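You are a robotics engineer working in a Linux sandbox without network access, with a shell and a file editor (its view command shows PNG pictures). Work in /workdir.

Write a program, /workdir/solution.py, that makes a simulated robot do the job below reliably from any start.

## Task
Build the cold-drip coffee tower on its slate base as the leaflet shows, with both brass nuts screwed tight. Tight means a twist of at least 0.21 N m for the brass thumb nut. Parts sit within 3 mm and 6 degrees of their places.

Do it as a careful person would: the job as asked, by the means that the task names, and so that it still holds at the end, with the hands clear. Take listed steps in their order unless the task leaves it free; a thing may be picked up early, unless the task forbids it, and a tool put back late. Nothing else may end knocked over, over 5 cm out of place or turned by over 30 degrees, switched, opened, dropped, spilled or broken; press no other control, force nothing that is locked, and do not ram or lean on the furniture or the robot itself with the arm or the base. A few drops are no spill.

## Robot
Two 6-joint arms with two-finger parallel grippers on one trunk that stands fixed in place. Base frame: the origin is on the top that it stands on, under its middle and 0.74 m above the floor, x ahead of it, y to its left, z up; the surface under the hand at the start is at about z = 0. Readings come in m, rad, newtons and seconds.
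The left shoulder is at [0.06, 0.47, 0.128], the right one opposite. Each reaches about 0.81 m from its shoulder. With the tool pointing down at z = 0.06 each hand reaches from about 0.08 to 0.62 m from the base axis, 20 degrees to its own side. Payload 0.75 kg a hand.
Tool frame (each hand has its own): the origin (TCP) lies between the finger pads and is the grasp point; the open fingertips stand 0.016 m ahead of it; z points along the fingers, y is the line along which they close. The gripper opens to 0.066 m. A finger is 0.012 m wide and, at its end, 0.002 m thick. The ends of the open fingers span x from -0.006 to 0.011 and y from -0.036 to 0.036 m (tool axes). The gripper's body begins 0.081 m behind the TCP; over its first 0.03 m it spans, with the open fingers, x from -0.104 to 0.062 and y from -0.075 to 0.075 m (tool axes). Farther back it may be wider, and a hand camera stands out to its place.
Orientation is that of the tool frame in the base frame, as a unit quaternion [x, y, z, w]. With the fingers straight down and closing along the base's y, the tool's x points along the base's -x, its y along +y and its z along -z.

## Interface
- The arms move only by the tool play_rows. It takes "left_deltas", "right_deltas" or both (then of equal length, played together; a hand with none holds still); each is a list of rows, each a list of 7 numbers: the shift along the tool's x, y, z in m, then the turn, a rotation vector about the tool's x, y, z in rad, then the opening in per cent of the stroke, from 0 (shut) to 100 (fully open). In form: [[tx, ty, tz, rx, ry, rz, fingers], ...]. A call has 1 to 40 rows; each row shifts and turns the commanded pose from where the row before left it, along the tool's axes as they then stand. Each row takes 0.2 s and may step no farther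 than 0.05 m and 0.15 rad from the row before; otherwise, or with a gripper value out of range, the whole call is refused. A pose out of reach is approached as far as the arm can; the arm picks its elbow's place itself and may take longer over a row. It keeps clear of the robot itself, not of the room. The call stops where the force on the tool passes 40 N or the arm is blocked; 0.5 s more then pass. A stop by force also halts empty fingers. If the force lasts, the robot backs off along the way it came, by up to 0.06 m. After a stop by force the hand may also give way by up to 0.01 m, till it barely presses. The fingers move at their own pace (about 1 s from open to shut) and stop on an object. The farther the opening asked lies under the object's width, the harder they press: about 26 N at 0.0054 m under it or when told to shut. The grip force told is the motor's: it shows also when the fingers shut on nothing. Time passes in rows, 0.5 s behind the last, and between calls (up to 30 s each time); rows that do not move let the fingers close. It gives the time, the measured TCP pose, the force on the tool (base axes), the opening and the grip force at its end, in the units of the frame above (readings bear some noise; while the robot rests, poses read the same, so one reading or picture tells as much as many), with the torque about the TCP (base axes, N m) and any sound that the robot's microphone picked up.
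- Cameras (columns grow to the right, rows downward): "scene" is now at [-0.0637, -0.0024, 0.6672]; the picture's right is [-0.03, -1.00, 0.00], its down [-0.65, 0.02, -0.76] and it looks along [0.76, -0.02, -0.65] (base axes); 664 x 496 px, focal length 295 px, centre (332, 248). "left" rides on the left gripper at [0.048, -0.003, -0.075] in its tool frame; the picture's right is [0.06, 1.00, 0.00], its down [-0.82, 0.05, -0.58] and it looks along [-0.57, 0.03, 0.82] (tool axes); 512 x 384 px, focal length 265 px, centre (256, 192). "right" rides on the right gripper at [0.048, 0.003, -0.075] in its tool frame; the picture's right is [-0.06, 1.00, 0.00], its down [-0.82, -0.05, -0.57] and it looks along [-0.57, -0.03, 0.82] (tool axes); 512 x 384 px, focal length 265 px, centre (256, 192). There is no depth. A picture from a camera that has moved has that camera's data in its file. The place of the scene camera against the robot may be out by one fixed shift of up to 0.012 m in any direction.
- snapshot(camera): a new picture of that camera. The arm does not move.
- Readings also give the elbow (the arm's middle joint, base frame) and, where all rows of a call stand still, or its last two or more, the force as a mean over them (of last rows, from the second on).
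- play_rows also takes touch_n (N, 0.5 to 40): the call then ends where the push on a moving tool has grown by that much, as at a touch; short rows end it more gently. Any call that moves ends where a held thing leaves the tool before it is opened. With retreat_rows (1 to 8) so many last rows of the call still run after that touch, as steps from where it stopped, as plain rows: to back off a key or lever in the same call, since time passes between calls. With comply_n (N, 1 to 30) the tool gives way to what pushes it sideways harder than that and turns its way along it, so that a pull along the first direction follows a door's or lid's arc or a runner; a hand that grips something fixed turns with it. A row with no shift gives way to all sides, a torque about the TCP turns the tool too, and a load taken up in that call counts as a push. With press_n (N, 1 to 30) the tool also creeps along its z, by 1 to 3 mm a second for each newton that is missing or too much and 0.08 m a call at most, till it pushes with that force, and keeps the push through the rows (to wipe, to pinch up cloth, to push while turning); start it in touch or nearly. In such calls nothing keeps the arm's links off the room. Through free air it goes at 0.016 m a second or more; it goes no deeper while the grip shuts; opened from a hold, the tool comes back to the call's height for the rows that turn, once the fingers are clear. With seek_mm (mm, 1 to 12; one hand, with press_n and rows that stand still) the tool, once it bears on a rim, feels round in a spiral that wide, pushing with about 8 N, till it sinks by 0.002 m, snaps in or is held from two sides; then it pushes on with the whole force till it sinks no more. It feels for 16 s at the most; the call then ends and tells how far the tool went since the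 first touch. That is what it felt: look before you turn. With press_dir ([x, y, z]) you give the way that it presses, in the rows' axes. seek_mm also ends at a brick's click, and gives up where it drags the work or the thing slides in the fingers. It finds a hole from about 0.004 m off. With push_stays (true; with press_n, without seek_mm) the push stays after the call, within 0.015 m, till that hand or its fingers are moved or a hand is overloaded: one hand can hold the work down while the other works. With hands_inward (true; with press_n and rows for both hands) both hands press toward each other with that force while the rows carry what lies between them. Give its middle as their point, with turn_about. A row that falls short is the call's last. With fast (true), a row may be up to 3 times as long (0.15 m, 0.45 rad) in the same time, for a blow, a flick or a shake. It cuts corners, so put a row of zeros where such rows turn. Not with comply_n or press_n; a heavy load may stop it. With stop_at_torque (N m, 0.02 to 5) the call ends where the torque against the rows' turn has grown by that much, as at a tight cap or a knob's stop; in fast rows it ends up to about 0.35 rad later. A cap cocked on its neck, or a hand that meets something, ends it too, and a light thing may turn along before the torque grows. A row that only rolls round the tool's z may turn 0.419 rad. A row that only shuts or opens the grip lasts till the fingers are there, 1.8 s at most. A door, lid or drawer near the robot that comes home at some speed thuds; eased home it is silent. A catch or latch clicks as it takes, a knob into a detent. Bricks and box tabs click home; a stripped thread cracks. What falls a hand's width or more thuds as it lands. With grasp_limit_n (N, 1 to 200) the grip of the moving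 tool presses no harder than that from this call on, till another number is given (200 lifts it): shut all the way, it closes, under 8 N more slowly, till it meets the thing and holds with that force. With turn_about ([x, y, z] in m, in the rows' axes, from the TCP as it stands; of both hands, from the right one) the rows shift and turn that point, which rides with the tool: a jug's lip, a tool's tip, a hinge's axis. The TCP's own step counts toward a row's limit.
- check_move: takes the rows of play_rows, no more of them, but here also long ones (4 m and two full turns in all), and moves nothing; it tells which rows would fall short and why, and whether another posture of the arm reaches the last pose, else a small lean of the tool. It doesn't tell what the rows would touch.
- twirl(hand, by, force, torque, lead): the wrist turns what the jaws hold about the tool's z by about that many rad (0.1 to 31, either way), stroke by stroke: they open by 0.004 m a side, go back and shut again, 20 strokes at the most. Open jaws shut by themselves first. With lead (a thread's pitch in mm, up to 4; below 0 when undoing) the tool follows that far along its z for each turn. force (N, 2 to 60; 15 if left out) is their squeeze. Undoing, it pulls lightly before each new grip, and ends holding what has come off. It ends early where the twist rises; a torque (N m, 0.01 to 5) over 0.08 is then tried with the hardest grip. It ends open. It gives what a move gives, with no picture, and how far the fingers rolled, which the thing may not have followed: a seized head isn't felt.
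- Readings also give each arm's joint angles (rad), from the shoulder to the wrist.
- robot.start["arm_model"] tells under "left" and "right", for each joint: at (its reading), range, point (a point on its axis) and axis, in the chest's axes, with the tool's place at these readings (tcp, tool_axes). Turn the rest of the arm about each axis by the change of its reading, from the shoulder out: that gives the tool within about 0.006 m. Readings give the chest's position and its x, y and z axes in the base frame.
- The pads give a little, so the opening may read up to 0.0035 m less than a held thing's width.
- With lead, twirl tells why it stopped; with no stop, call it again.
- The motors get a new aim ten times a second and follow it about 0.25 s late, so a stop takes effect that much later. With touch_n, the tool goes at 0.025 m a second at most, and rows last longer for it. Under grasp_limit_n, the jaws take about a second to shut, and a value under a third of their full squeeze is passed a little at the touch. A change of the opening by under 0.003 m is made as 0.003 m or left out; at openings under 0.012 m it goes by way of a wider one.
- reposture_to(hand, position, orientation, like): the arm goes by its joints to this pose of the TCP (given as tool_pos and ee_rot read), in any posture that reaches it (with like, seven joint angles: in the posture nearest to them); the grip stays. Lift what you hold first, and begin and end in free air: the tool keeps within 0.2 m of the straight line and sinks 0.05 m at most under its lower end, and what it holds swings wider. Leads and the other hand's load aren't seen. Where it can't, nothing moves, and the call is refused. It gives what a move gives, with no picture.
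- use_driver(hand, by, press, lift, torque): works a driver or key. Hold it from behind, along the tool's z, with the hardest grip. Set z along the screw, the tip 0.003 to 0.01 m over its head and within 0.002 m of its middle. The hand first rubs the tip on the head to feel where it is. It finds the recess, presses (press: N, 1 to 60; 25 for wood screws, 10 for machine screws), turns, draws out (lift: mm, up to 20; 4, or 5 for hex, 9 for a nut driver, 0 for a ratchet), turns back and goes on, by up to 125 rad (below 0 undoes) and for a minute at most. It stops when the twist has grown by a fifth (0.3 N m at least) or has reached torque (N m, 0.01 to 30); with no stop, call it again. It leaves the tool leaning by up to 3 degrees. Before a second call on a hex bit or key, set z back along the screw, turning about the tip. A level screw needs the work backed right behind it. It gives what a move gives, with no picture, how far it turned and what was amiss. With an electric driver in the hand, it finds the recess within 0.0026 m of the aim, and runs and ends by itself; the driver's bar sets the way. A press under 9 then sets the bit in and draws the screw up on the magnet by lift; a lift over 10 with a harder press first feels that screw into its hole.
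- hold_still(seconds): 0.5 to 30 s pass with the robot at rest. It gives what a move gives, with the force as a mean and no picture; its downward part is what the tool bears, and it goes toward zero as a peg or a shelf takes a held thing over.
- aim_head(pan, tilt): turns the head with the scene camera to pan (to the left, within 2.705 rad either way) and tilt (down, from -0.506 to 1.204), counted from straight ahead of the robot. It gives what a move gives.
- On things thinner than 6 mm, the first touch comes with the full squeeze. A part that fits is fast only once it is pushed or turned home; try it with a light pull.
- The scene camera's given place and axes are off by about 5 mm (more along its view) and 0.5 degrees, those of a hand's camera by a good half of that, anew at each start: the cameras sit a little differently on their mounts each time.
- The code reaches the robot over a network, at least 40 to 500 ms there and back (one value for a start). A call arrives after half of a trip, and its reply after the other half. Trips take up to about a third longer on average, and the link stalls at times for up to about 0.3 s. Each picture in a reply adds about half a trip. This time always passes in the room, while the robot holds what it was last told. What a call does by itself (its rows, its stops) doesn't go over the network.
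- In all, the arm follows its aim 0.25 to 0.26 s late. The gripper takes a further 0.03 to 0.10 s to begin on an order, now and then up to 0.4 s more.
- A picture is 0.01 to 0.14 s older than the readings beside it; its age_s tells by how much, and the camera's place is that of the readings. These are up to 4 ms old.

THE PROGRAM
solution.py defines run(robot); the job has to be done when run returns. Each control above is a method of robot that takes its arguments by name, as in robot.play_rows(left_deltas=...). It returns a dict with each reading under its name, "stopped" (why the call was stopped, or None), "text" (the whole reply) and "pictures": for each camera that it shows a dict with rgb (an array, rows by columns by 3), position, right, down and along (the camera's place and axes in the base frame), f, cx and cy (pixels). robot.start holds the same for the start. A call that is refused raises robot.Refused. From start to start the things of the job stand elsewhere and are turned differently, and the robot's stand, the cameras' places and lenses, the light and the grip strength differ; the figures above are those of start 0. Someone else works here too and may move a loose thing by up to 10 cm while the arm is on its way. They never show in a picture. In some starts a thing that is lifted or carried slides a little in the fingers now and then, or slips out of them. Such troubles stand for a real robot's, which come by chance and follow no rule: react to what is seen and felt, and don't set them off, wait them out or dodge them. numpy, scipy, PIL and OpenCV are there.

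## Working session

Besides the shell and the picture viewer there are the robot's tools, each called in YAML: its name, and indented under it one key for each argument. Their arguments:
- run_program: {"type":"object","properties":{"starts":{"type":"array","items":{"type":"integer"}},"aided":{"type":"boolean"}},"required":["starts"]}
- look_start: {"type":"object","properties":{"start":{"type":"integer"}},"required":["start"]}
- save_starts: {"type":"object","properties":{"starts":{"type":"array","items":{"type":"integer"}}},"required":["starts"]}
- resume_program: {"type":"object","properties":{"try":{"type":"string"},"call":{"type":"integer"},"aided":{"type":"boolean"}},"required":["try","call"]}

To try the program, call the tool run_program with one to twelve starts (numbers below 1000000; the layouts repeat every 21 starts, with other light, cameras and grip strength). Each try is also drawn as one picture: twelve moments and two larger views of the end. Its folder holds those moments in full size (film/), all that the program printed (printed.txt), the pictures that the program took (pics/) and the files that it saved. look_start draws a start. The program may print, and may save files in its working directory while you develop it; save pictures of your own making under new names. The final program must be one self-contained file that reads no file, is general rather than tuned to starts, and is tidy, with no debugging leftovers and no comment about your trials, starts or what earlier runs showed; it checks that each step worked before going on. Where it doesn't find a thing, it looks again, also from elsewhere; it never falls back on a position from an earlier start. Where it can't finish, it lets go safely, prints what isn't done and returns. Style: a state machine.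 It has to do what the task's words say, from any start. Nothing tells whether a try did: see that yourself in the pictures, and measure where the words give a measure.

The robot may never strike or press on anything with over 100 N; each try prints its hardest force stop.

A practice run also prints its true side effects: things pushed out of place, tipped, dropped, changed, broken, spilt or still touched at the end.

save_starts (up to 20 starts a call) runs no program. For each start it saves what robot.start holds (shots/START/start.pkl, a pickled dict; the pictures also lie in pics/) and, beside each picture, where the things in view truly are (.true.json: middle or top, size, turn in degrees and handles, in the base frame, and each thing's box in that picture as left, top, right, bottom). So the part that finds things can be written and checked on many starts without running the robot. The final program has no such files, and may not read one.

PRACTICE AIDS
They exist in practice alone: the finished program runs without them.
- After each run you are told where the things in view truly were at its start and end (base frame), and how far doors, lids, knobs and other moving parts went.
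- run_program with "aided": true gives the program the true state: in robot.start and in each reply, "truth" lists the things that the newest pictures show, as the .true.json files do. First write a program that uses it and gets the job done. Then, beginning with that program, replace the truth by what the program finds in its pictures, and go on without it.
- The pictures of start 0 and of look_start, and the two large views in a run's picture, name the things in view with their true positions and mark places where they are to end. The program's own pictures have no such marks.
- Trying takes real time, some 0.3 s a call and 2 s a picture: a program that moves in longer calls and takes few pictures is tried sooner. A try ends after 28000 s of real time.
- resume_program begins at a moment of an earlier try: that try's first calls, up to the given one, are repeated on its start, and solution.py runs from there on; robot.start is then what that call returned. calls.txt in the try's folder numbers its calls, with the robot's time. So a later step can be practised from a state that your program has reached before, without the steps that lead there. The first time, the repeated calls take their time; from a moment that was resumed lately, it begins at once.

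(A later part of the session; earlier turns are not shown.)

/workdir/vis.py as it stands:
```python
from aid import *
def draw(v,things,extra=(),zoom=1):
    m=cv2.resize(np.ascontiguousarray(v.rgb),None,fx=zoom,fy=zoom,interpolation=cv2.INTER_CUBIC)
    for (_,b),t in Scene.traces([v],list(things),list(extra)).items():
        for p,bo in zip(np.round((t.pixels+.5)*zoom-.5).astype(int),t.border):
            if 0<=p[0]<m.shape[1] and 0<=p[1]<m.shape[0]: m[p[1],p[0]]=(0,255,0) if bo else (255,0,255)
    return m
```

```bash
cd /workdir && cat src/38_finding.py; cat harness.py full.py mock.py build.py ed.py
```

```text
# ---------------------------------------------------------------- finding things

def lattice(*ranges):
    return np.stack(np.meshgrid(*ranges, indexing="ij"), -1).reshape(-1, len(ranges))


def directions(count):
    """Turns that point z evenly all round, the first straight up and the last straight down."""
    return [rot_z(2.4 * k) @ rot_y(np.arccos(up)) for k, up in enumerate(np.linspace(1, -1, count))]


class Thing(Body):
    def __init__(self, kind, pose=None):
        super().__init__(None, pose, kind.solid)
        self.kind = kind

    @property
    def yaw(self):
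        """The heading of its long side as it lies at rest."""
        return heading(self.pose[:3, :3] @ self.kind.rest[0])

    def covers(self, point):
        return self.solid.hull.distance(carry(inverse(self.pose), [point]))[0] < 2 * MM

    def overlaps(self, other):
        return self.covers(other.centre) or other.covers(self.centre)


def best(pairs, count=1):
    return sorted(pairs, key=lambda pair: -pair[0])[:count]


def support(traces):
    return sum(trace.support * trace.length for trace in traces) / (sum(trace.length for trace in traces) + 20)


class Search:
    """Finds things in views whose cameras are known: colour proposes spots and edges settle the pose."""
    CELL = 5 * MM
    XS, YS = np.arange(0.1, 0.8, CELL), np.arange(-0.66, 0.66, CELL)
    SURE, LIKELY, FAINT = 0.52, 0.4, 0.3

    def __init__(self, views, known):
        self.views, self.known = views, list(known)
        self.backs = {view: inverse(view.camera.pose) for view in views}
        self.layers = {}

    def screens(self, view):
        return view.screens + [(body.solid, self.backs[view] @ body.pose) for body in self.known]

    def sights(self, view, points):
        """The indices of the points that show in a view, and these points in its camera's frame."""
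        points = carry(self.backs[view], points)
        seen = np.flatnonzero(view.contains(points))
        seen = seen[unhidden(points[seen], self.screens(view))]
        return seen, points[seen]

    def layer(self, height, colours):
        """A map of how well the views agree on these colours at that height."""
        grid = lattice(self.XS, self.YS, [height])
        if height not in self.layers:
            self.layers[height] = {view: self.sights(view, grid) for view in self.views}
        votes, counts = np.zeros((2, len(grid)), np.float32)
        for view, (seen, points) in self.layers[height].items():
            votes[seen] += np.sqrt(view.tint_at(points, colours))
            counts[seen] += 1
        return np.square(votes / (counts + 0.6)).reshape(len(self.XS), -1)

    def footprint(self, kind, yaw):
        """A filter that is positive on a level cut through the part and negative in a band round it."""
        solid, half = kind.solid, int(kind.solid.radius / self.CELL) + 4
        span = np.arange(-half, half + 1) * self.CELL
        cut = lattice(span, span, [0]) @ rot_z(yaw) @ kind.rest + solid.centre
        outside = (solid.hull if kind.round else solid).distance(cut).reshape(len(span), -1)
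        inner = np.clip(0.5 - outside / self.CELL, 0, 1).astype(np.float32)
        band = cv2.dilate(inner, np.ones((5, 5))) - inner
        return inner / inner.sum() - band / band.sum()

    def spots(self, kind):
        """The places (centre, yaw) on the table where the kind's colour stands out in its shape, the clearest first."""
        heights = np.arange(12, 73, 12) * MM
        yaws = [0.0] if kind.round else np.arange(0, np.pi, 3 * DEG)
        filters = [self.footprint(kind, yaw) for yaw in yaws]
        scores, levels, turns = np.zeros((3, len(self.XS), len(self.YS)))
        for height in heights:
            layer = self.layer(height, kind.colours)
            for k, shape in enumerate(filters):
                score = cv2.filter2D(layer, -1, shape, borderType=cv2.BORDER_REPLICATE)
                better = score > scores
                scores[better], levels[better], turns[better] = score[better], height, k
        scores *= np.minimum(cv2.GaussianBlur(self.layer(heights[0], "table birch"), (0, 0), 8) / 0.3, 1)
        while scores.max() > 0.04:
            x, y = np.unravel_index(scores.argmax(), scores.shape)
            yield np.array([self.XS[x], self.YS[y], levels[x, y]]), yaws[int(turns[x, y])]
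            taken = np.zeros(scores.shape, np.uint8)
            taken[x, y] = 1
            scores *= taken + cv2.dilate(taken, (filters[int(turns[x, y])] != 0).astype(np.uint8)) == 0

    def footing(self, thing):
        """Near 1 if the thing stands on something, and less if it floats, sinks in or is upside down."""
        points = carry(thing.pose, thing.solid.skin(6 * MM))
        gaps = [other.solid.distance(carry(inverse(other.pose), points)).min() for other in self.known
                if norm(other.centre - thing.centre) < other.solid.radius + thing.solid.radius]
        return 0.55 + 0.05 * thing.pose[2, 2] + 0.4 * np.exp(-(min([points[:, 2].min(), *gaps]) / (7 * MM)) ** 2)

    def fill(self, thing):
        """How much of what shows of the thing has its colour."""
        tints, skin = [], thing.solid.skin(6 * MM)
        for view in self.views:
            front = skin[~thing.solid.hides(skin, inverse(self.backs[view] @ thing.pose)[:3, 3])]
            tints += list(view.tint_at(self.sights(view, carry(thing.pose, front))[1], thing.kind.colours))
        return sum(tints) / (len(tints) + 5)

    def best_offset(self, views, kind, pose, offsets):
        """The share of edges that is met at the best of these offsets from a pose, and the thing there."""
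        met, length = np.zeros(len(offsets)), 30.0
        for view, screens in views.items():
            trace = Trace(view, kind.solid, self.backs[view] @ pose, screens)
            met += trace.met_at(offsets @ self.backs[view][:3, :3].T)
            length += trace.length
        return met.max() / length, Thing(kind, shifted(pose, offsets[met.argmax()]))

    def refined(self, thing):
        kind, scene = thing.kind, Scene()
        doubt = spread(3, 10 if kind.round else 3) if kind.sink else spread((4, 4, 0), (0, 0, 2))
        middle = scene.add(Body(None, thing.pose @ frame(kind.solid.centre)), doubt)
        body = Body(middle, frame(-kind.solid.centre), kind.solid)
        return support(scene.fit(self.views, [body], self.known, reaches=(5, 3, 2)).values()), Thing(kind, body.pose)

    def judged(self, thing):
        """The merit of a part, from its edges, footing and colour, and the part moved to where it fits best."""
        share, thing = self.refined(thing)
        return share * self.footing(thing) * self.fill(thing) ** 0.3, thing

    def tries(self, kind, poses, offsets):
        """The best offset for each pose, in the nearest few views."""
        views, centre = {}, carry(poses[0], kind.solid.centre) + offsets.mean(0)
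        rim = centre + np.array(directions(30))[:, :, 2] * kind.solid.radius * 0.8
        for view in sorted(self.views, key=lambda view: norm(carry(self.backs[view], centre))):
            points = carry(self.backs[view], rim)
            points = points[view.contains(points)]
            screens = [screen for screen in self.screens(view) if len(unhidden(points, [screen])) < len(points)]
            if len(unhidden(points, screens)) > 6 and len(views) < 4:
                views[view] = screens
        return [self.best_offset(views, kind, pose, offsets) for pose in poses]

    def settle(self, kind, poses, offsets):
        """The merit and the part for what the views bear out best. The first and last poses are always tried out."""
        tries = self.tries(kind, poses, offsets)
        likely = best([(share * self.footing(thing), thing) for share, thing in best(tries[1:-1], 30)], 5)
        return best([self.judged(thing) for _, thing in [tries[0], tries[-1], *likely]])[0]

    def examine(self, kind, centre, yaw, thorough):
        """The merit and the part near a centre. A thorough search also tries it on top of other things."""
        if kind.round:
            attitudes, along, across = directions(100), 18, 18
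        else:
            attitudes, along, across = [rot_z(yaw + k * DEG + flip) @ kind.rest
                                        for k in range(-10, 11) for flip in (0, np.pi)], 60, 15
        poses, found = [kind.solid.standing(centre, axes) for axes in attitudes], []
        for lifts in (range(0, 9 if kind.round else 17, 4), range(12, 45, 4))[:1 + thorough]:
            offsets = lattice(range(-along, along + 1, 3), range(-across, across + 1, 3), lifts) @ rot_z(yaw).T
            found.append(self.settle(kind, poses, offsets * MM))
            if found[-1][0] > self.SURE:
                break
        return best(found)[0]

    def near(self, part):
        """The merit and the part if it has only tipped, sunk or risen from where it was."""
        kind, tilts = part.kind, np.arange(-3, 4) * (15 if part.kind.round else 4) * DEG
        poses = [frame(part.centre, turn(tilt)) @ frame(-part.centre) @ part.pose for tilt in lattice(tilts, tilts, [0])]
        across, rise = np.arange(-12, 13, 3) * MM, kind.sink + 12 * MM
        return self.settle(kind, [part.pose, *poses], lattice(across, across, np.arange(-rise, rise, 3 * MM)))

    def parts(self, kinds, thorough):
        """The best pairs of merit and thing for these kinds, no two in one place."""
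        found, sure, chosen = [], [], []
        known = [thing for thing in self.known if thing.kind.round]
        for kind in sorted(set(kinds), key=lambda kind: -kind.solid.radius):
            spots = (spot for spot in self.spots(kind) if not any(thing.covers(spot[0]) for thing in sure + known))
            for centre, yaw in islice(spots, 12 if thorough else 5):
                found.append(self.examine(kind, centre, yaw, thorough))
                sure += [thing for merit, thing in found[-1:] if merit > self.SURE]
                if sum(thing.kind is kind for thing in sure) == kinds.count(kind):
                    break
        lacking = list(kinds)
        for merit, thing in sorted(found, key=lambda pair: -pair[0] * min(pair[1].solid.radius, 28 * MM) ** 0.4):
            if thing.kind in lacking and not any(thing.overlaps(other) for _, other in chosen):
                lacking.remove(thing.kind)
                chosen.append((merit, thing))
        return chosen

    def sweep(self, kind):
        """The support and the thing for one of the big things that lie flat, by its edges alone."""
        xs, ys, yaws = GROUNDS[kind.name]
        offsets = lattice(np.arange(*xs, self.CELL), np.arange(*ys, self.CELL), [kind.solid.centre[2]])
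        poses = [kind.solid.standing(offsets.mean(0), rot_z(yaw * DEG)) for yaw in np.arange(*yaws, 0.4 / kind.solid.radius)]
        return best([self.refined(thing) for _, thing in best(self.tries(kind, poses, offsets - offsets.mean(0)), 4)])[0]


# Where the big things are looked for: ranges of x, y and yaw in degrees.
GROUNDS = {"leaflet": ((0.1, 0.3), (-0.22, 0.22), (55, 125)), "base": ((0.33, 0.69), (-0.26, 0.26), (0, 180)),
           "frame board": ((0.33, 0.67), (-0.58, -0.1), (50, 130)),
           "glassware board": ((0.33, 0.67), (0.1, 0.58), (50, 130))}


# development harness: logs calls, fits and truth
import sys,os,time,traceback,gzip
import sol
from aid import *
np.set_printoptions(precision=1,suppress=True,linewidth=200)
class H: end=time.time()+6000; f=None; n=0; truth=[]; tag=''; calls=0; t=0; bench=None; last=None
def log(*a):
    if H.f is None: H.f=open('log.txt','w')
    print('%4d'%H.calls,*a,file=H.f,flush=True)
class Spy:
    def __init__(s,rb): s.rb=rb; s.start=rb.start; s.Refused=rb.Refused; s.rec=[]; H.truth=rb.start.get('truth') or []
    def __getattr__(s,name):
        def call(**k):
            if time.time()>H.end: raise Abort
            r=getattr(s.rb,name)(**k); H.calls+=1; H.t=r.get('time_s',H.t)
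            if r.get('truth') and r.get('pictures'): H.truth=r['truth']; watch()
            if r.get('pictures'): H.n+=1
            s.rec.append((name,k,{**r,'pictures':{c:{**p,'rgb':None} for c,p in (r.get('pictures') or {}).items()}}))
            ex=[l for l in r['text'].split('\n') if not l.startswith(('left_','right_','time','chest','head','left joints','right joints','truth','taken'))]
            if ex and name!='snapshot': log('  !',name,ex)
            return r
        return call
    def save(s): pickle.dump((s.start,s.rec),open('rec.pkl','wb'))
def things(): 
    t=H.truth; return t['things'] if isinstance(t,dict) else t
SEEN=[]
def watch():
    used=[]
    for t in sorted([t for t in things() if kind_name(t['name']) and 'centre' in t],key=lambda t:min([norm(np.subtract(t['centre'],o['centre'])) for o in SEEN if o['name']==t['name']],default=9)):
        same=[o for o in SEEN if o['name']==t['name']]; c=[o for o in same if not any(o is u for u in used)]
        o=min(c,key=lambda o:norm(np.subtract(t['centre'],o['centre'])),default=None); d=norm(np.subtract(t['centre'],o['centre'])) if o else 9
        if d>.015 and len(same)<1+(kind_name(t['name']) in('nut','post')): o=dict(t); o['c0']=t['centre'],t.get('tilt'); SEEN.append(o); d=0
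        if o is None: continue
        used.append(o); o.update(t)
        held=H.bench and any(a.load and a.load.kind.name==kind_name(t['name']) for a in H.bench.arms)
        if norm(np.subtract(t['centre'],o['c0'][0]))>.004 or abs(t.get('tilt',0)-(o['c0'][1] or 0))>6:
            if not held: log('  TRUTH MOVED',t['name'],o['c0'],'->',t['centre'],t.get('tilt'))
            o['c0']=t['centre'],t.get('tilt')
def gauge():
    b=H.bench; T=[]
    for n in ('frame board','glassware board'):
        T+=[(np.array(o['centre'][:2]),t.pose[:2,3]) for o in SEEN if kind_name(o['name'])==n for t in b.things if t.kind.name==n]
    if len(T)<2: return np.eye(4)
    a=heading(T[1][0]-T[0][0])-heading(T[1][1]-T[0][1]); R=rot_z(a); return frame(np.r_[(T[0][0]+T[1][0])/2,0]-R@np.r_[(T[0][1]+T[1][1])/2,0],R)
def truth_of(b):
    c=[t for t in SEEN if kind_name(t['name'])==b.kind.name]
    return min(c,key=lambda t:norm(t['centre']-b.centre)) if c else None
def say(b):
    t=truth_of(b); tilt=angle_between(b.pose[:3,2],UP)/DEG
    return '%s tilt %.1f'%(b.kind.name,tilt)+(' err %s ttilt %s'%((carry(gauge(),b.centre)-t['centre'])*1e3,t['tilt']) if t else ' at %s'%(b.centre*1e3))
def overlay(view,traces):
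    if not hasattr(view,'m'): view.m=np.ascontiguousarray((255*(view.rgb/255.)**.7).astype(np.uint8)); view.n=H.n; cv2.putText(view.m,'%d %s'%(H.n,H.tag),(3,14),0,0.5,(255,255,0),1)
    for t in traces:
        for p,b in zip(np.round(t.pixels).astype(int),t.border):
            if 0<=p[0]<view.m.shape[1] and 0<=p[1]<view.m.shape[0]: view.m[p[1],p[0]]=(0,255,0) if b else (255,0,255)
    os.makedirs('o',exist_ok=True); cv2.imwrite('o/%03d.jpg'%view.n,view.m[...,::-1],[1,95,cv2.IMWRITE_JPEG_SAMPLING_FACTOR,0x111111])
def wrap_(cls,name,after=None,before=None):
    f=getattr(cls,name)
    def g(s,*a,**k):
        if before: before(s,*a,**k)
        r=f(s,*a,**k)
        if after: after(s,r,*a,**k)
        return r
    setattr(cls,name,g)
def after_fit(s,r,arm,view,bodies,**k):
    overlay(view,r.values()); main=[b for b in bodies if hasattr(b,'kind') and (len(bodies)<3 or b.kind.name=='base') and r[b].length>20]
    ln=sum(t.length for t in r.values())
    log('fit',H.n,'sup %.2f len %d'%(sum(t.length*t.support for t in r.values())/(ln+1e-9),ln),*['| %.2f %s'%(r[b].support,say(b)) for b in main], *(['grasp',step_between(frame(PAD),arm.grasp.local)/spread(1,1)] if bodies==[arm.load] else []))
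wrap_(Bench,'fit',after_fit)
wrap_(Arm,'grip',lambda s,r,o,**k:log('grip %.1f -> %.1f force %.1f'%(o*1e3,s.width*1e3,s.reply[s.side+'_finger_force'])))
def an(s,r,pose,tip,free=True): log('   nudge' if free else '   LOWER','miss',s.miss(pose,tip)/spread(1,1),'z %.1f'%(carry(s.pose,tip)[2]*1e3),'F',np.array(s.reply[s.side+'_force']),'lead',(s.aim-s.angles)*1e3)
wrap_(Arm,'nudge',an)
wrap_(Arm,'shove',lambda s,r,*a:log('   shove tip',carry(s.pose,TIP)*1e3,'F',np.array(s.reply[s.side+'_force']),'lead',(s.aim-s.angles)[:3]*1e3))
def guarded(f):
    def run(robot):
        spy=Spy(robot)
        try: f(spy)
        except Abort: print('aborted')
        except Exception: log(traceback.format_exc()); print(traceback.format_exc()[-300:])
        finally: spy.save()
    return run
# ---- state pickles for resume_program
def _ids(robot):
    d={'robot':robot,'GRIPPER':GRIPPER,**{'F%d'%k:v for k,v in FINGERS.items()}}
    for n,k in KINDS.items(): d['K'+n]=k; d['S'+n]=k.solid
    return d
def dump(o,name):
    ids={id(v):k for k,v in _ids(o.robot).items()}
    class P(pickle.Pickler):
        def persistent_id(s,o): return ids.get(id(o))
    os.makedirs('st',exist_ok=True); P(gzip.open('st/%s.pkl'%name,'wb',1)).dump((o,H.calls,H.n,SEEN))
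def load(robot,path):
    ids=_ids(robot)
    class U(pickle.Unpickler):
        def persistent_load(s,k): return ids[k]
    o,H.calls,H.n,SEEN[:]=U(gzip.open(path,'rb')).load(); H.bench=getattr(o,'shop',o)
    return o
Visit.__getstate__=lambda s:{k:v for k,v in s.__dict__.items() if k!='stages'}
Planner.__getstate__=lambda s:{**s.__dict__,'known_takings':{}}
Place.__getstate__=lambda s:{**s.__dict__,'puttings':{}}
class Abort(Exception): pass
def hooks(limit=8,until=99):
    H.setbacks=0
    def pr(m):
        log('PRINT',m)
        if 'in place.' not in m: print('%d'%H.calls,m[:100]); H.setbacks+=1
        if H.setbacks>limit: raise Abort
    sol.print=pr
    wrap_(Arm,'view',lambda s,r:dump(H.bench,'v%d'%H.n))
    for st in State:
        if st.name not in('END','DECIDE'):
            def bf(j,n=st.name):
                k=len(j.shop.built); H.tag='%s %s'%(n,STEPS[k].kind.name if k<14 else ''); log('=====',H.tag,'pic',H.n,'t %d cpu %d'%(H.t,time.process_time())); dump(j,'j%d'%H.calls)
                if k>=until: raise Abort
                if n=='TAKE': log('WAY',say(j.way.part),j.way.taking.arm.side,'%.1f'%j.way.cost,desc(j.way.taking),type(j.way.place).__name__)
                if n=='HAUL': log('LEG',j.leg[0].arm.side,j.leg[1][0][:2]*1e3,j.leg[1][-1][:2]*1e3,'base',j.shop.base.pose[:2,3]*1e3,round(j.shop.base.yaw/DEG))
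            wrap_(Job,st.name.lower(),before=bf)
    wrap_(Job,'accept',before=lambda j,p:log('ACCEPT',say(p),'miss',(p.centre-j.seat.centre)*1e3,'true miss',rel(p,STEPS[len(j.shop.built)])))
    wrap_(Workshop,'put',before=lambda s,p,v:log('PUTTING',desc(v)))
    wrap_(Search,'parts',lambda s,r,k,t:[log('found %.2f'%m,say(x),len(s.views)) for m,x in r])
    wrap_(Search,'examine',lambda s,r,k,c,y,t:len(s.views)<3 and log('examined %.2f'%r[0],say(r[1])))
    wrap_(Search,'near',lambda s,r,p:log('near %.2f'%r[0],say(r[1])))
    wrap_(Search,'sweep',lambda s,r,k:log('sweep',k.name,'%.2f'%r[0]))
    A=[]
    wrap_(Search,'judged',lambda s,r,t:len(s.views)==1 and A.append('%s %.2f'%(t.kind.name,r[0])))
    f=Bench.audit
    def audit(s,v):
        A.clear()
        try: f(s,v)
        finally: log('audit',H.n,*A)
    Bench.audit=audit
    wrap_(Bench,'lose',before=lambda s,t:log('LOSE',say(t)))
    wrap_(Arm,'trace',lambda s,r,p,**k:k and log('   stroke',len(p),r,'Tz %.2f w %.1f'%(s.twist,s.width*1e3),'F',np.array(s.reply[s.side+'_force']),'z %.1f'%(s.pose[2,3]*1e3)))
def rel(p,step):
    t,b=truth_of(p),truth_of(H.bench.base)
    if not t or not b: return None
    y=b['yaw']*DEG; y+=np.pi*(np.cos(y-H.bench.base.yaw)<0)
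    return (t['centre']-carry(frame(np.r_[b['centre'][:2],0],rot_z(y))@step.local,p.solid.centre))*1e3
def resumed(robot,*runs):
    "the Job pickled at the moment that this try was resumed from"
    import glob
    key=lambda r:np.r_[r['left_tool_pos'],r['right_tool_pos']]; c=[]
    for run in runs:
        for d in glob.glob('/workdir/runs/%03d_*'%run):
            st,rec=pickle.load(open(d+'/rec.pkl','rb')); ns=sorted(int(f[1:-4]) for f in os.listdir(d+'/st') if f[0]=='j')
            c+=[(norm(key([r for r in [st]+[x[2] for x in rec[:n-ns[0]]] if 'left_tool_pos' in r][-1])-key(robot.start)),d+'/st/j%d.pkl'%n) for n in ns[1:]]
    d,p=min(c); j=load(robot,p); log('RESUMED',p,d); dump(j,'j%d'%H.calls)
    return j
import sys; sys.path.insert(0,'/workdir')
from harness import *
@guarded
def run(robot):
    hooks(6); j=Job(robot); H.bench=j.shop; watch(); j.run()
# logic dry run with mocked perception: python3 mock.py "[layouts]" [verbose]
import sys,time,traceback
import sol
from aid import *
np.set_printoptions(precision=2,suppress=True,linewidth=200)
V=len(sys.argv)>2
class Dry:
    class Refused(Exception): pass
    def __init__(s,st):
        s.start=st; s.r={k:v for k,v in st.items() if k!='pictures'}; s.r['text']=''; s.rows=s.calls=0; s.turned=0
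        s.q={h:np.delete(s.r[h+'_joint angles'],2)*JOINT_SIGNS[h] for h in SHOULDERS}
    def play_rows(s,**k):
        s.calls+=1
        for i,h in enumerate(SHOULDERS):
            arm=s.job.shop.arms[i]
            for row in k.get(h+'_deltas',[]):
                assert norm(row[:3])<=.05 and norm(row[3:6])<=.15 and 0<=row[6]<=100; s.rows+=1
                s.q[h]=joint_angles(link_frames(s.q[h])[-1]@frame(row[:3],turn(row[3:6]))); s.r[h+'_gripper_width']=max(row[6]*.00066,getattr(arm,'w',0)*(row[6]==0))
                if 'stop_at_torque' in k: s.turned+=norm(row[3:6])
            s.r[h+'_force']=[0,0,10]; s.r[h+'_wrist_torque']=[0,0,.17+.28*(s.turned>37 and 'stop_at_torque' in k)]
            s.r[h+'_joint angles']=np.insert(s.q[h]*JOINT_SIGNS[h],2,0); s.r[h+'_tool_pos']=link_frames(s.q[h])[-1][:3,3]+SHOULDERS[h]
        return {**s.r,'pictures':{},'stopped':None}
class T: support=.8; length=500
def out(*a): print(*a,end='\n' if V else ' ',flush=True)
def mock(s):
    def survey(b):
        b.things=[b.scene.add(Thing(KINDS[n],p),spread(1,1)) for n,p in pickle.load(open(f'worlds/{s}.pkl','rb'))]; b.base=b.things[1]
        for a in b.arms: b.park(a)
        if 'site' not in sys.argv: b.base.local=pickle.load(open('worlds/site%d.pkl'%s,'rb')); b.robot.job.sited=True
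    Bench.survey=survey
Bench.spot=Bench.audit=lambda *a:None
Bench.fit=lambda b,arm,view,bodies,**k:{x:T for x in bodies}
Arm.view=lambda a:None
Workshop.slip=lambda *a:np.eye(4)
def shut(arm,thing,hold): arm.w=hold.width-.0008; arm.grip(0)
Workshop.shut=staticmethod(shut)
def lower(arm,goal,height,sink): arm.glide(goal,3*MM); return 0
Workshop.lower=staticmethod(lower)
def tow(pose,pts):
    pts=np.array(pts)*(1,1,0); end=np.sign(carry(inverse(pose),pts[0])[0]); axle=carry(pose,-end*PIVOT); c=[]
    for p in pts: c.append(frame(p,rot_z(heading(end*(p-axle))))@frame(-end*SOCKET)); axle=carry(c[-1],-end*PIVOT)
    return c
def recover_base(b):
    for a in b.arms: b.park(a)
    b.base.local=nudged(tow(b.base.pose,b.course)[-1],np.random.randn(6)*spread((3,3,0),(0,0,1.5))); b.lost.remove(b.base); b.things.append(b.base); out('leg')
Bench.recover_base=recover_base
def wrap_(cls,name,after=None,before=None):
    f=getattr(cls,name)
    def g(s,*a,**k):
        if before: before(s,*a,**k)
        r=f(s,*a,**k)
        if after: after(s,r,*a,**k)
        return r
    setattr(cls,name,g)
def bt(j):
    w=j.way; out('%s%s:%s%.1f'%(w.part.kind.name[:3],'' if isinstance(w.place,Seat) else '>REST',w.taking.arm.side[0],w.cost),*([desc(w.taking),w.place.centre] if V else []))
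wrap_(Job,'take',before=bt); wrap_(Workshop,'drag',before=lambda s,v,c:setattr(s,'course',c))
if V: wrap_(Workshop,'put',before=lambda s,p,v:out('     put',desc(v)))
wrap_(Workshop,'screw',before=lambda s,n:setattr(s.robot,'turned',0))
_bs=sol.best_stroke
def bs(*a):
    r=_bs(*a)
    if a[0][0].robot.job.sited: out('(%s%d)'%(r[1] and r[1].arm.side[0],r[0]/DEG))
    return r
sol.best_stroke=bs
sol.print=lambda m:'in place.' in m or out('<'+m[:70]+'>')
if __name__=='__main__':
  for s in eval(sys.argv[1]):
    mock(s); rb=Dry(pickle.load(open(f'shots/{s}/start.pkl','rb'))); rb.job=j=Job(rb); t=time.time(); out(s)
    try: j.run()
    except Exception: traceback.print_exc()
    print('base',j.shop.base.pose[:2,3],round(j.shop.base.yaw/DEG),'sim %ds cpu %ds'%(rb.rows*.2+rb.calls*.8,time.time()-t),flush=True)
import glob,sys
src=''.join(open(f).read() for f in sorted(glob.glob('/workdir/src/*.py')))
open('/workdir/sol.py','w').write(src)
if 'final' in sys.argv: open('/workdir/solution.py','w').write(src)
def sub(f,*pairs):
    s=open(f).read()
    for a,b in zip(pairs[::2],pairs[1::2]):
        assert a in s,(f,a); s=s.replace(a,b)
    open(f,'w').write(s)
def between(f,a,b,new):
    s=open(f).read(); i=s.index(a); j=s.index(b,i+1) if b else len(s); open(f,'w').write(s[:i]+new+s[j:])
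```

```bash
cd /workdir && cp -r src /tmp/src_ctx7 && grep -h ACCEPT runs/027_*/log.txt | cut -c1-150 | head -60; grep -h PRINT runs/027_*/log.txt | grep -v "in place" | cut -c1-140
```

```text
 132 ACCEPT post tilt 0.4 err [ 1.2  2.4 -0.9] ttilt 0 miss [0.2 0.5 0.4] true miss [-0.5 -0.4 -0.4]
 158 ACCEPT post tilt 0.4 err [ 1.8  1.6 -1.1] ttilt 0 miss [1.1 0.2 0.2] true miss [-0.5 -0.6 -0.4]
 185 ACCEPT carafe tilt 1.3 err [ 0.8  0.4 -1.5] ttilt 0 miss [-0.3 -0.3 -0.2] true miss [ 0.  -1.  -0.4]
 213 ACCEPT funnel tilt 0.7 err [ 1.1  0.2 -2.2] ttilt 0 miss [ 1.2 -0.8 -0.5] true miss [ 1. -1. -0.]
 254 ACCEPT wide shelf tilt 0.4 err [ 0.7  0.4 -0.9] ttilt 0 miss [ 0.5 -0.5  1. ] true miss [1.  0.  0.2]
 286 ACCEPT beaker tilt 0.2 err [-0.2 -0.6 -1.3] ttilt 0 miss [ 0.3 -0.5  0.6] true miss [ 1.  -1.   0.3]
 313 ACCEPT sieve tilt 0.6 err [ 0.3  1.2 -1.2] ttilt 0 miss [ 0.7 -0.4  0.9] true miss [ 1.  -2.   0.3]
 339 ACCEPT spreader tilt 1.0 err [ 1.1  0.  -0.8] ttilt 0 miss [ 1.3 -1.4  1.3] true miss [ 1.  -3.   0.4]
 377 ACCEPT narrow shelf tilt 0.2 err [ 1.   0.1 -0.5] ttilt 0 miss [0.5 0.9 1.4] true miss [0.  0.  0.2]
1443 ACCEPT nut tilt 0.8 err [-0.7  0.7 -0.1] ttilt 0 miss [-1.6  1.  -5.7] true miss [ 0.5 -0.4 -7.3]
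 126 ACCEPT post tilt 0.2 err [ 0.2  0.7 -0.8] ttilt 0 miss [-0.   0.6  0.5] true miss [-0.1 -0.3 -0.4]
 156 ACCEPT post tilt 0.2 err [ 0.4  1.6 -1. ] ttilt 0 miss [0.2 0.6 0.3] true miss [ 0.1  0.3 -0.4]
 182 ACCEPT carafe tilt 0.2 err [-0.8  0.2 -2. ] ttilt 0 miss [ 0.4  0.2 -0.7] true miss [ 1.   0.  -0.4]
 232 ACCEPT funnel tilt 1.3 err [-0.3 -1.2 -0.6] ttilt 0 miss [0.6 0.7 1.1] true miss [ 1. -1. -0.]
  57 PRINT HAUL: the left arm fell short: stopped in row 20 (left hand): the held thing left the tool; the commanded pose is now the measure
  70 PRINT HAUL: the jaws missed the base
  83 PRINT HAUL: the jaws missed the base
  98 PRINT HAUL: the jaws missed the base
 182 PRINT PUT: the post does not go down
 208 PRINT TAKE: the post has slipped out of the hand
 310 PRINT PUT: the post does not go down
  64 PRINT HAUL: the left arm fell short: stopped in row 25 (left hand): the held thing left the tool; the commanded pose is now the measure
  81 PRINT HAUL: the jaws missed the base
  97 PRINT HAUL: the jaws missed the base
 114 PRINT HAUL: the jaws missed the base
 192 PRINT PUT: the post does not go down
 257 PRINT PUT: the post does not go down
 263 PRINT PUT: the nut is not where it was
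  61 PRINT HAUL: the right arm fell short: stopped in row 11 (right hand): the held thing left the tool; the commanded pose is now the measu
  66 PRINT HAUL: the base is not where it was
  89 PRINT HAUL: the right arm fell short: stopped in row 12 (right hand): the held thing left the tool; the commanded pose is now the measu
  94 PRINT HAUL: the base is not where it was
1341 PRINT SCREW: the nut is stuck short of the shelf
1542 PRINT PUT: the nut does not go down
1606 PRINT PUT: the nut does not go down
  55 PRINT HAUL: the right arm fell short: stopped in row 10 (right hand): the held thing left the tool; the commanded pose is now the measu
  66 PRINT HAUL: the jaws missed the base
  82 PRINT HAUL: the jaws missed the base
  93 PRINT HAUL: the right arm fell short: stopped in row 3 (right hand): the held thing left the tool; the commanded pose is now the measur
 161 PRINT PUT: a straight move leaves the arm's reach
 264 PRINT PUT: the post does not go down
 276 PRINT PUT: a straight move leaves the arm's reach
  52 PRINT HAUL: the right arm fell short: stopped in row 12 (right hand): the held thing left the tool; the commanded pose is now the measu
  57 PRINT HAUL: the base is not where it was
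  83 PRINT HAUL: the right arm fell short: stopped in row 12 (right hand): the held thing left the tool; the commanded pose is now the measu
  88 PRINT HAUL: the base is not where it was
 326 PRINT PUT: the right arm fell short: stopped in row 9 (right hand): the force on the tool passed its limit at 43 N (the readings are fr
 386 PRINT PUT: the right arm fell short: stopped in row 9 (right hand): the force on the tool passed its limit at 44 N (the readings are fr
 398 PRINT PUT: the right arm fell short: stopped in row 9 (right hand): the force on the tool passed its limit at 44 N (the readings are fr
  83 PRINT PUT: the funnel is not where it was
 136 PRINT PUT: the nut is not where it was
 158 PRINT PUT: the carafe is not where it was
 276 PRINT TAKE: the post is not where it was
 358 PRINT PUT: the spreader is not where it was
 373 PRINT PUT: the nut is not where it was
 395 PRINT PUT: the nut is not where it was
```

```bash
cd /workdir && python3 - <<'E'
import re,glob
for f in sorted(glob.glob('runs/027_*/log.txt')):
    cur=[];tag=''
    for l in open(f):
        if '=====' in l: tag=l.split('=====')[1].split('pic')[0]
        if 'LOWER' in l:
            n=[float(x) for x in re.findall(r'-?\d+\.?\d*',l)]
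            cur.append('%.0f/%.0f'%(n[7],n[10]))
        elif cur:
            if 'PUT' in tag: print(f[14:16],tag[5:12],' '.join(cur[-9:]))
            cur=[]
E
```

```text
0/ post  27/4 26/6 26/9
0/ post  27/3 26/7 26/7
0/ post  28/2 27/5 27/7 27/7
0/ post  28/0 27/4 26/6 26/6
0/ post  30/2 27/3 26/8 26/7
0/ post  27/2 27/4 26/8
0/ post  27/2 27/7 27/8
0/ post  27/2 27/5 27/9
0/ post  27/4 26/6 26/10
0/ post  27/1 27/6 26/6
0/ post  28/2 26/4 26/8 26/8
0/ post  28/1 26/7 26/8 26/8
0/ post  26/2 26/6 26/7
0/ post  29/2 26/5 26/7 26/8
0/ post  26/2 26/6 26/9
0/ post  30/2 26/3 26/8 26/8
12 post  26/4 26/7 26/8
12 post  26/3 26/8 26/8
12 post  26/3 26/6 26/9
12 post  27/1 27/7 27/8
12 post  27/4 27/6 27/7
12 post  30/2 27/6 27/8 27/8
12 post  27/1 27/5 27/8
12 post  27/1 27/7 27/8
12 post  27/2 27/4 27/6
12 post  27/4 27/4 27/6
12 post  27/3 27/6 27/6
12 post  28/2 27/6 27/8
12 post  29/2 27/4 27/7 27/6
12 post  27/1 27/3 27/7
12 post  27/2 27/5 27/6
12 post  28/1 27/5 27/8 27/7
4/ post  25/2 21/2 16/2 10/2 7/3 7/7
4/ post  25/1 22/2 15/1 10/2 8/4 7/8 7/9
4/ carafe  26/1 22/2 21/3 17/8 17/10
4/ funnel  87/2 77/3 75/1 72/3 66/3 65/10
4/ wide sh 184/2 174/2 166/3 157/2 150/2 143/3 132/3 127/2 126/4
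4/ beaker  136/2 130/2 126/3 120/2 112/2 107/1 105/1 104/4
4/ sieve  150/2 143/1 143/3 136/2 130/1 125/2 120/5 120/5
4/ spreade 156/-1 155/2 154/9
4/ narrow  232/2 230/5 230/7 229/6
4/ narrow  232/4 226/4 222/3 213/3 209/4 206/4 206/6
4/ nut  233/-3 230/-1 230/0 230/8
4/ nut  230/-0 230/4 230/11
4/ nut  230/-4 230/9 230/4
4/ nut  232/1 230/-1 230/7 230/9
4/ nut  227/2 227/3 225/10 225/6 225/3
4/ nut  8/2 2/1 -0/10 -1/14
4/ nut  232/2 228/3 228/7 228/11
4/ nut  228/10 228/7 228/11
4/ nut  228/3 228/8 228/9
4/ nut  227/5 227/7 227/12
4/ nut  227/3 227/10 227/12
4/ nut  227/-2 227/9 227/5
4/ nut  231/3 227/3 227/10 227/14
4/ nut  227/9 227/0 227/8
4/ nut  231/3 227/5 227/12 227/13
4/ nut  227/4 227/6 227/13
4/ nut  227/1 227/10 227/10
4/ nut  229/3 227/8 227/12 227/12
4/ nut  228/2 227/9 227/10
4/ nut  227/-1 228/8 227/12
4/ nut  228/3 227/6 228/9 227/11
4/ nut  227/6 227/4 227/12
5/ post  26/2 26/5 26/6
5/ post  31/2 26/4 26/5 26/6
5/ post  29/1 26/3 26/6 26/7
5/ post  30/1 26/2 26/3 26/4
5/ post  26/0 26/2 26/3
5/ post  29/3 27/3 27/4 27/5
5/ post  26/4 26/7 26/9
5/ post  27/1 26/5 26/8
5/ post  27/4 27/5 27/6
5/ post  29/1 28/2 27/5 27/6 27/5
5/ post  26/3 27/5 27/6
5/ post  32/2 27/2 26/6 27/7
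5/ post  30/2 27/4 26/6 26/6
5/ post  27/2 26/4 26/5
5/ post  27/2 27/5 27/6
7/ post  25/2 23/3 16/2 12/3 7/4 8/8
7/ post  25/2 22/4 18/3 18/8 18/7
7/ post  18/2 12/2 8/2 7/6
7/ carafe  24/3 18/2 17/6
7/ funnel  7/1 4/2 0/10 0/20
7/ funnel  86/-0 79/0 79/3 68/2 68/5
7/ wide sh 14/2 10/5 9/13 8/18 7/21
7/ wide sh 6/3 2/8 2/26 2/36
7/ wide sh 9/3 3/1 2/22 1/33
7/ wide sh 7/2 2/6 2/24 -0/31
7/ wide sh 7/1
7/ wide sh 3/3
7/ wide sh 2/21
7/ wide sh 3/39
7/ wide sh 4/39
7/ wide sh 6/2
7/ wide sh 3/3
7/ wide sh 2/20
7/ wide sh 1/34
7/ wide sh 6/2
7/ wide sh 3/6
7/ wide sh 2/24
7/ wide sh 7/2
7/ wide sh 2/3
7/ wide sh 2/22
9/ post  38/12 38/17
9/ post  30/19 22/19 18/18 12/18 9/20 2/23
```

```bash
cd /workdir && ls runs | tail -12; for s in 0 12 5; do echo == $s; awk '/===== PUT post/{c++} c==1' runs/027_start$s/log.txt | grep -v "nudge\|LOWER" | cut -c1-210 | head -14; done; cat rp.py
```

```text
026_start15
026_start16
026_start19
027_start0
027_start12
027_start4
027_start5
027_start7
027_start9
028_start5
029_start5
030_start5
== 0
 112 ===== PUT post pic 29 t 351 cpu 154
 112 PUTTING  0.7 b  95 l 75 r1 q3 1.14 q4  1.52 q5 1.06
 114 fit 30 sup 0.84 len 707 | 0.84 post tilt 0.9 err [-0.9  1.2  0.9] ttilt 1 grasp [-1.2 -0.   1.6 -0.4 -0.3 -0.4]
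 114 fit 30 sup 0.83 len 713 | 0.83 post tilt 0.9 err [-0.9  1.3  0.6] ttilt 1 grasp [-1.4 -0.1  1.7 -0.3 -0.3 -0.4]
 114 fit 30 sup 0.69 len 1133 | 0.13 base tilt 0.0 err [-0.6 -0.5  1. ] ttilt 0
 114 audit 30 globe 0.45 carafe 0.59 beaker 0.44 stopper 0.44 nut 0.41 spreader 0.47 nut 0.42
 116 fit 31 sup 0.81 len 709 | 0.81 post tilt 0.4 err [-0.7  0.3  0.2] ttilt 1 grasp [-1.1 -0.   1.5 -0.6 -0.4 -0.3]
 116 fit 31 sup 0.81 len 709 | 0.81 post tilt 0.4 err [-0.7  0.3  0.2] ttilt 1 grasp [-1.1 -0.   1.5 -0.6 -0.4 -0.3]
 116 fit 31 sup 0.78 len 1001
 122 fit 32 sup 0.84 len 717 | 0.84 post tilt 2.0 err [-0.8  0.5  0.6] ttilt 2 grasp [-0.8  0.   1.5 -0.1 -2.4  0.6]
 122 fit 32 sup 0.84 len 717 | 0.84 post tilt 2.0 err [-0.8  0.6  0.5] ttilt 2 grasp [-0.9  0.   1.7 -0.1 -2.4  0.6]
 122 fit 32 sup 0.78 len 998 | 0.20 base tilt 0.0 err [-1.6 -0.6  1. ] ttilt 0
 132 fit 33 sup 0.84 len 717 | 0.84 post tilt 1.4 err [-1.1  0.4 -0.3] ttilt 1 grasp [-0.6 -0.   1.5 -0.  -3.7  0.8]
 132 fit 33 sup 0.84 len 711 | 0.84 post tilt 1.5 err [-1.1  0.5 -0.5] ttilt 1 grasp [-0.7 -0.   1.6 -0.1 -3.8  0.8]
== 12
 129 ===== PUT post pic 33 t 465 cpu 244
 129 PUTTING  0.6 b  90 l 66 r1 q3 1.48 q4  1.51 q5 0.74
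 131 fit 34 sup 0.83 len 640 | 0.83 post tilt 0.5 err [-0.2  1.1 -0.2] ttilt 0 grasp [ 0.2 -0.   0.4  0.3 -0.4  0. ]
 131 fit 34 sup 0.83 len 640 | 0.83 post tilt 0.5 err [-0.2  1.1 -0.2] ttilt 0 grasp [ 0.2 -0.   0.4  0.3 -0.4  0. ]
 131 fit 34 sup 0.67 len 1681 | 0.08 base tilt 0.0 err [ 0.7 -0.7  1. ] ttilt 0
 131 audit 34 funnel 0.59 nut 0.45
 133 fit 35 sup 0.88 len 640 | 0.88 post tilt 0.6 err [ 0.4  1.1 -1.1] ttilt 1 grasp [ 0.2 -0.1  0.4  0.5 -0.4  0.1]
 133 fit 35 sup 0.88 len 640 | 0.88 post tilt 0.6 err [ 0.4  1.1 -1.1] ttilt 1 grasp [ 0.2 -0.1  0.4  0.5 -0.4  0.1]
 133 fit 35 sup 0.63 len 1756 | 0.07 base tilt 0.0 err [ 0.7 -0.3  1. ] ttilt 0
 139 fit 36 sup 0.86 len 645 | 0.86 post tilt 1.4 err [-0.   1.1 -1. ] ttilt 1 grasp [ 0.3 -0.1  0.3  0.5 -1.5  0.4]
 139 fit 36 sup 0.86 len 645 | 0.86 post tilt 1.4 err [-0.   1.1 -1. ] ttilt 1 grasp [ 0.3 -0.1  0.3  0.5 -1.5  0.4]
 139 fit 36 sup 0.65 len 1742 | 0.03 base tilt 0.0 err [1.1 0.6 1. ] ttilt 0
 146 fit 37 sup 0.86 len 650 | 0.86 post tilt 1.5 err [-0.3  0.9 -0.6] ttilt 2 grasp [ 0.6 -0.1  0.1  0.5 -3.   0.5]
 146 fit 37 sup 0.86 len 657 | 0.86 post tilt 1.6 err [-0.3  1.  -0.7] ttilt 2 grasp [ 0.5 -0.1  0.2  0.5 -3.1  0.5]
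== 5
 105 ===== PUT post pic 29 t 348 cpu 160
 105 PUTTING  1.5 b  39 l 66 r1 q3 1.04 q4 -1.07 q5 0.24
 108 fit 30 sup 0.82 len 654 | 0.82 post tilt 0.5 err [ 1.4  1.5 -0.9] ttilt 1 grasp [-0.7 -0.1  0.4  0.1  0.1  0. ]
 108 fit 30 sup 0.82 len 654 | 0.82 post tilt 0.5 err [ 1.4  1.5 -0.9] ttilt 1 grasp [-0.7 -0.1  0.4  0.1  0.1  0. ]
 108 fit 30 sup 0.68 len 1453 | 0.09 base tilt 0.0 err [-9.5  1.5  1. ] ttilt 0
 108 audit 30 dripper 0.63 funnel 0.61 sieve 0.67 stopper 0.52 nut 0.47 spreader 0.47 nut 0.39
 110 fit 31 sup 0.85 len 650 | 0.85 post tilt 0.7 err [ 1.1  0.4 -0.7] ttilt 1 grasp [-0.7 -0.   0.4  0.1  0.1  0.1]
 110 fit 31 sup 0.85 len 650 | 0.85 post tilt 0.7 err [ 1.1  0.4 -0.7] ttilt 1 grasp [-0.7 -0.   0.4  0.1  0.1  0.1]
 110 fit 31 sup 0.71 len 1217 | 0.21 base tilt 0.0 err [-9.   1.7  1. ] ttilt 0
 118 fit 32 sup 0.85 len 645 | 0.85 post tilt 1.7 err [ 1.8  0.6 -0.9] ttilt 2 grasp [-0.5 -0.1  0.3 -0.1 -1.1 -0.1]
 118 fit 32 sup 0.85 len 645 | 0.85 post tilt 1.7 err [ 1.8  0.6 -0.9] ttilt 2 grasp [-0.5 -0.1  0.3 -0.1 -1.1 -0.1]
 118 fit 32 sup 0.75 len 1182 | 0.28 base tilt 0.0 err [-6.9  1.1  1. ] ttilt 0
 125 fit 33 sup 0.84 len 652 | 0.84 post tilt 0.8 err [ 1.6  0.8 -1. ] ttilt 1 grasp [-0.4 -0.1  0.2 -0.1 -1.4 -0.1]
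 125 fit 33 sup 0.84 len 652 | 0.84 post tilt 0.8 err [ 1.6  0.8 -1. ] ttilt 1 grasp [-0.4 -0.1  0.2 -0.1 -1.4 -0.1]
# replay robot: feeds recorded replies to changed code
import os,sys; sys.path.insert(0,'/workdir'); os.makedirs('/tmp/rp',exist_ok=True)
from harness import *
from vis import draw
import glob
def record(run,s):
    d='/workdir/runs/%03d_start%d/'%(run,s); st,rec=pickle.load(open(d+'rec.pkl','rb')); P=iter(sorted(glob.glob(d+'pics/*.png'),key=lambda f:int(os.path.basename(f).split('_')[0]))[3:])
    for _,_,r in rec:
        for c,p in r['pictures'].items():
            f=next(P); assert c in f
            if p['rgb'] is None: p['rgb']=f
    return st,rec
def at_view(run,s,n):
    "bench, arm, view as they were when picture n was taken"
    rb=Replay(run,s); b=load(rb,'/workdir/runs/%03d_start%d/st/v%d.pkl'%(run,s,n)); _,k,r=rb.rec[H.calls-1]; arm=[a for a in b.arms if a.side==k['camera']][0]; rb.i=H.calls
    return b,arm,View(decode(r)['pictures'][arm.side],arm.camera)
def decode(r): return {**r,'pictures':{c:{**p,'rgb':cv2.imread(p['rgb'])[...,::-1] if isinstance(p['rgb'],str) else cv2.imdecode(p['rgb'],1)} for c,p in r['pictures'].items()}}
class Replay:
    class Refused(Exception): pass
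    def __init__(s,run,start,at=0): s.start,s.rec=record(run,start); s.i=at
    def snapshot(s,camera):
        while s.rec[s.i][0]!='snapshot' or s.rec[s.i][1]['camera']!=camera: s.i+=1
        s.i+=1; return decode(s.rec[s.i-1][2])
    def play_rows(s,**k):
        j=s.i
        while j<len(s.rec) and s.rec[j][0]!='snapshot': j+=1
        j-=1
        while s.rec[j][0]=='snapshot': j-=1
        return s.rec[j][2]
    aim_head=hold_still=play_rows
def surveyed(run,s):
    SEEN.clear(); H.calls=H.n=0; cwd=os.getcwd(); os.chdir('/tmp/rp')
    b=Bench(Spy(Replay(run,s))); H.bench=b; watch(); v=b.survey(); os.chdir(cwd); return b,v
```

```bash
cd /workdir && for s in 4 7 9; do echo == $s; grep -o "| [01]\.[0-9]* base" runs/027_start$s/log.txt | awk '{printf "%s ",$2}'; echo; done; grep -h "audit" runs/027_start[479]/log.txt | cut -c1-200 | head -70
```

```text
== 4
0.88 0.86 0.86 0.85 0.86 0.84 0.85 0.86 0.87 0.88 0.82 0.72 0.85 0.81 0.84 0.88 0.88 0.87 0.84 0.86 0.89 0.87 0.82 0.76 0.85 0.77 0.68 0.85 0.89 0.92 0.82 0.87 0.68 0.91 0.68 0.73 0.79 0.80 0.59 0.76 0.83 0.83 0.82 0.77 0.87 0.83 0.70 0.78 0.75 0.63 0.85 0.90 0.76 0.60 0.74 0.50 0.82 0.76 0.77 0.78 0.85 0.79 0.81 0.76 0.88 0.84 0.90 0.89 0.88 0.88 0.84 0.89 0.89 0.88 
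== 7
0.85 0.83 0.81 0.78 0.74 0.78 0.87 0.88 0.89 0.29 0.69 0.93 0.91 0.92 0.82 0.92 0.90 0.92 0.83 0.86 0.76 0.83 0.92 0.84 0.85 0.91 0.91 0.90 0.82 0.85 0.82 0.86 0.53 0.83 0.73 0.88 0.89 0.86 0.12 
== 9
0.83 0.83 0.85 0.81 0.78 0.15 0.23 0.82 0.11 0.78 0.77 0.83 0.88 0.39 0.36 0.44 0.49 0.34 0.79 0.49 0.80 0.78 0.81 0.78 0.29 0.84 0.71 0.90 0.88 0.81 0.76 0.83 0.77 0.80 0.89 0.64 0.72 0.77 0.55 0.86 0.83 0.48 0.06 0.21 0.34 0.42 0.79 0.81 0.79 0.20 0.72 0.74 0.11 0.72 0.47 0.67 0.80 0.06 0.69 0.74 0.46 0.03 0.52 0.73 0.27 0.27 0.23 0.75 0.74 0.80 0.75 0.01 0.78 0.11 0.73 0.82 0.36 0.51 0.70 0.30 0.71 0.49 0.54 0.61 0.14 
  52 audit 23 base 0.55 funnel 0.61 stopper 0.36 spreader 0.45 nut 0.41 nut 0.37 sieve 0.44
  66 audit 25 base 0.14
  80 audit 29 funnel 0.59 stopper 0.39 spreader 0.43 nut 0.43 nut 0.32 sieve 0.43 base 0.64
  94 audit 31 spreader 0.39 nut 0.43 base 0.15
 108 audit 35 post 0.73
 118 audit 38 funnel 0.68 carafe 0.56 beaker 0.56 stopper 0.59 nut 0.46 nut 0.49 dripper 0.45
 134 audit 41 wide shelf 0.65 post 0.71
 144 audit 44 funnel 0.61 carafe 0.64 beaker 0.53
 163 audit 47 funnel 0.70 carafe 0.61 beaker 0.57
 174 audit 50 narrow shelf 0.73
 187 audit 53 funnel 0.67 spreader 0.66
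 196 audit 56 narrow shelf 0.73
 218 audit 59 wide shelf 0.71
 230 audit 62 beaker 0.60 globe 0.60 spreader 0.45 dripper 0.28
 258 audit 65 beaker 0.59 globe 0.52 nut 0.61 dripper 0.55
 271 audit 68
 289 audit 71 narrow shelf 0.49 spreader 0.53 nut 0.39 nut 0.44 sieve 0.43 dripper 0.59
 299 audit 74
 315 audit 77 spreader 0.62
 327 audit 80
 344 audit 83 narrow shelf 0.74
 354 audit 86 globe 0.60 dripper 0.37
 380 audit 90 nut 0.60 nut 0.55
 395 audit 93
 446 audit 100 nut 0.59
1345 audit 141 nut 0.60
1445 audit 148 stopper 0.69 nut 0.60
1455 audit 151
1475 audit 154 nut 0.59
1485 audit 157
1548 audit 166
  44 audit 19 base 0.45
  57 audit 21 base 0.08
  72 audit 25 base 0.75
  88 audit 27 base 0.07
 101 audit 31 post 0.77 post 0.74
 114 audit 34 carafe 0.61 funnel 0.63 beaker 0.51 sieve 0.56 nut 0.47
 128 audit 37 post 0.75
 137 audit 40 carafe 0.54 stopper 0.36 spreader 0.47 nut 0.39 nut 0.45
 159 audit 44 carafe 0.57
 169 audit 47
 186 audit 50 funnel 0.51
 196 audit 53 stopper 0.59 dripper 0.55 nut 0.41 nut 0.56
 209 audit 56 funnel 0.40 stopper 0.53 globe 0.55 dripper 0.53 nut 0.52
 219 audit 59
 236 audit 62 wide shelf 0.69
 245 audit 65
 259 audit 68 wide shelf 0.66
 269 audit 71
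 284 audit 74 wide shelf 0.60
 294 audit 77
 307 audit 80 wide shelf 0.60
 317 audit 83
 331 audit 85
 345 audit 88 wide shelf 0.59
 356 audit 91
 370 audit 94 wide shelf 0.60
 379 audit 97
 391 audit 99
  46 audit 19
  73 audit 25 post 0.69 post 0.60
  83 audit 28 funnel 0.21 carafe 0.29 stopper 0.02 nut 0.08 spreader 0.14
 136 audit 53 carafe 0.27 funnel 0.25 spreader 0.17 nut 0.08 spreader 0.13
 158 audit 62 carafe 0.24 funnel 0.27 nut 0.08
 185 audit 73
 201 audit 76
 211 audit 79 funnel 0.28 nut 0.12
 276 audit 98 post 0.12
 348 audit 127
 358 audit 130 funnel 0.27 spreader 0.12
```

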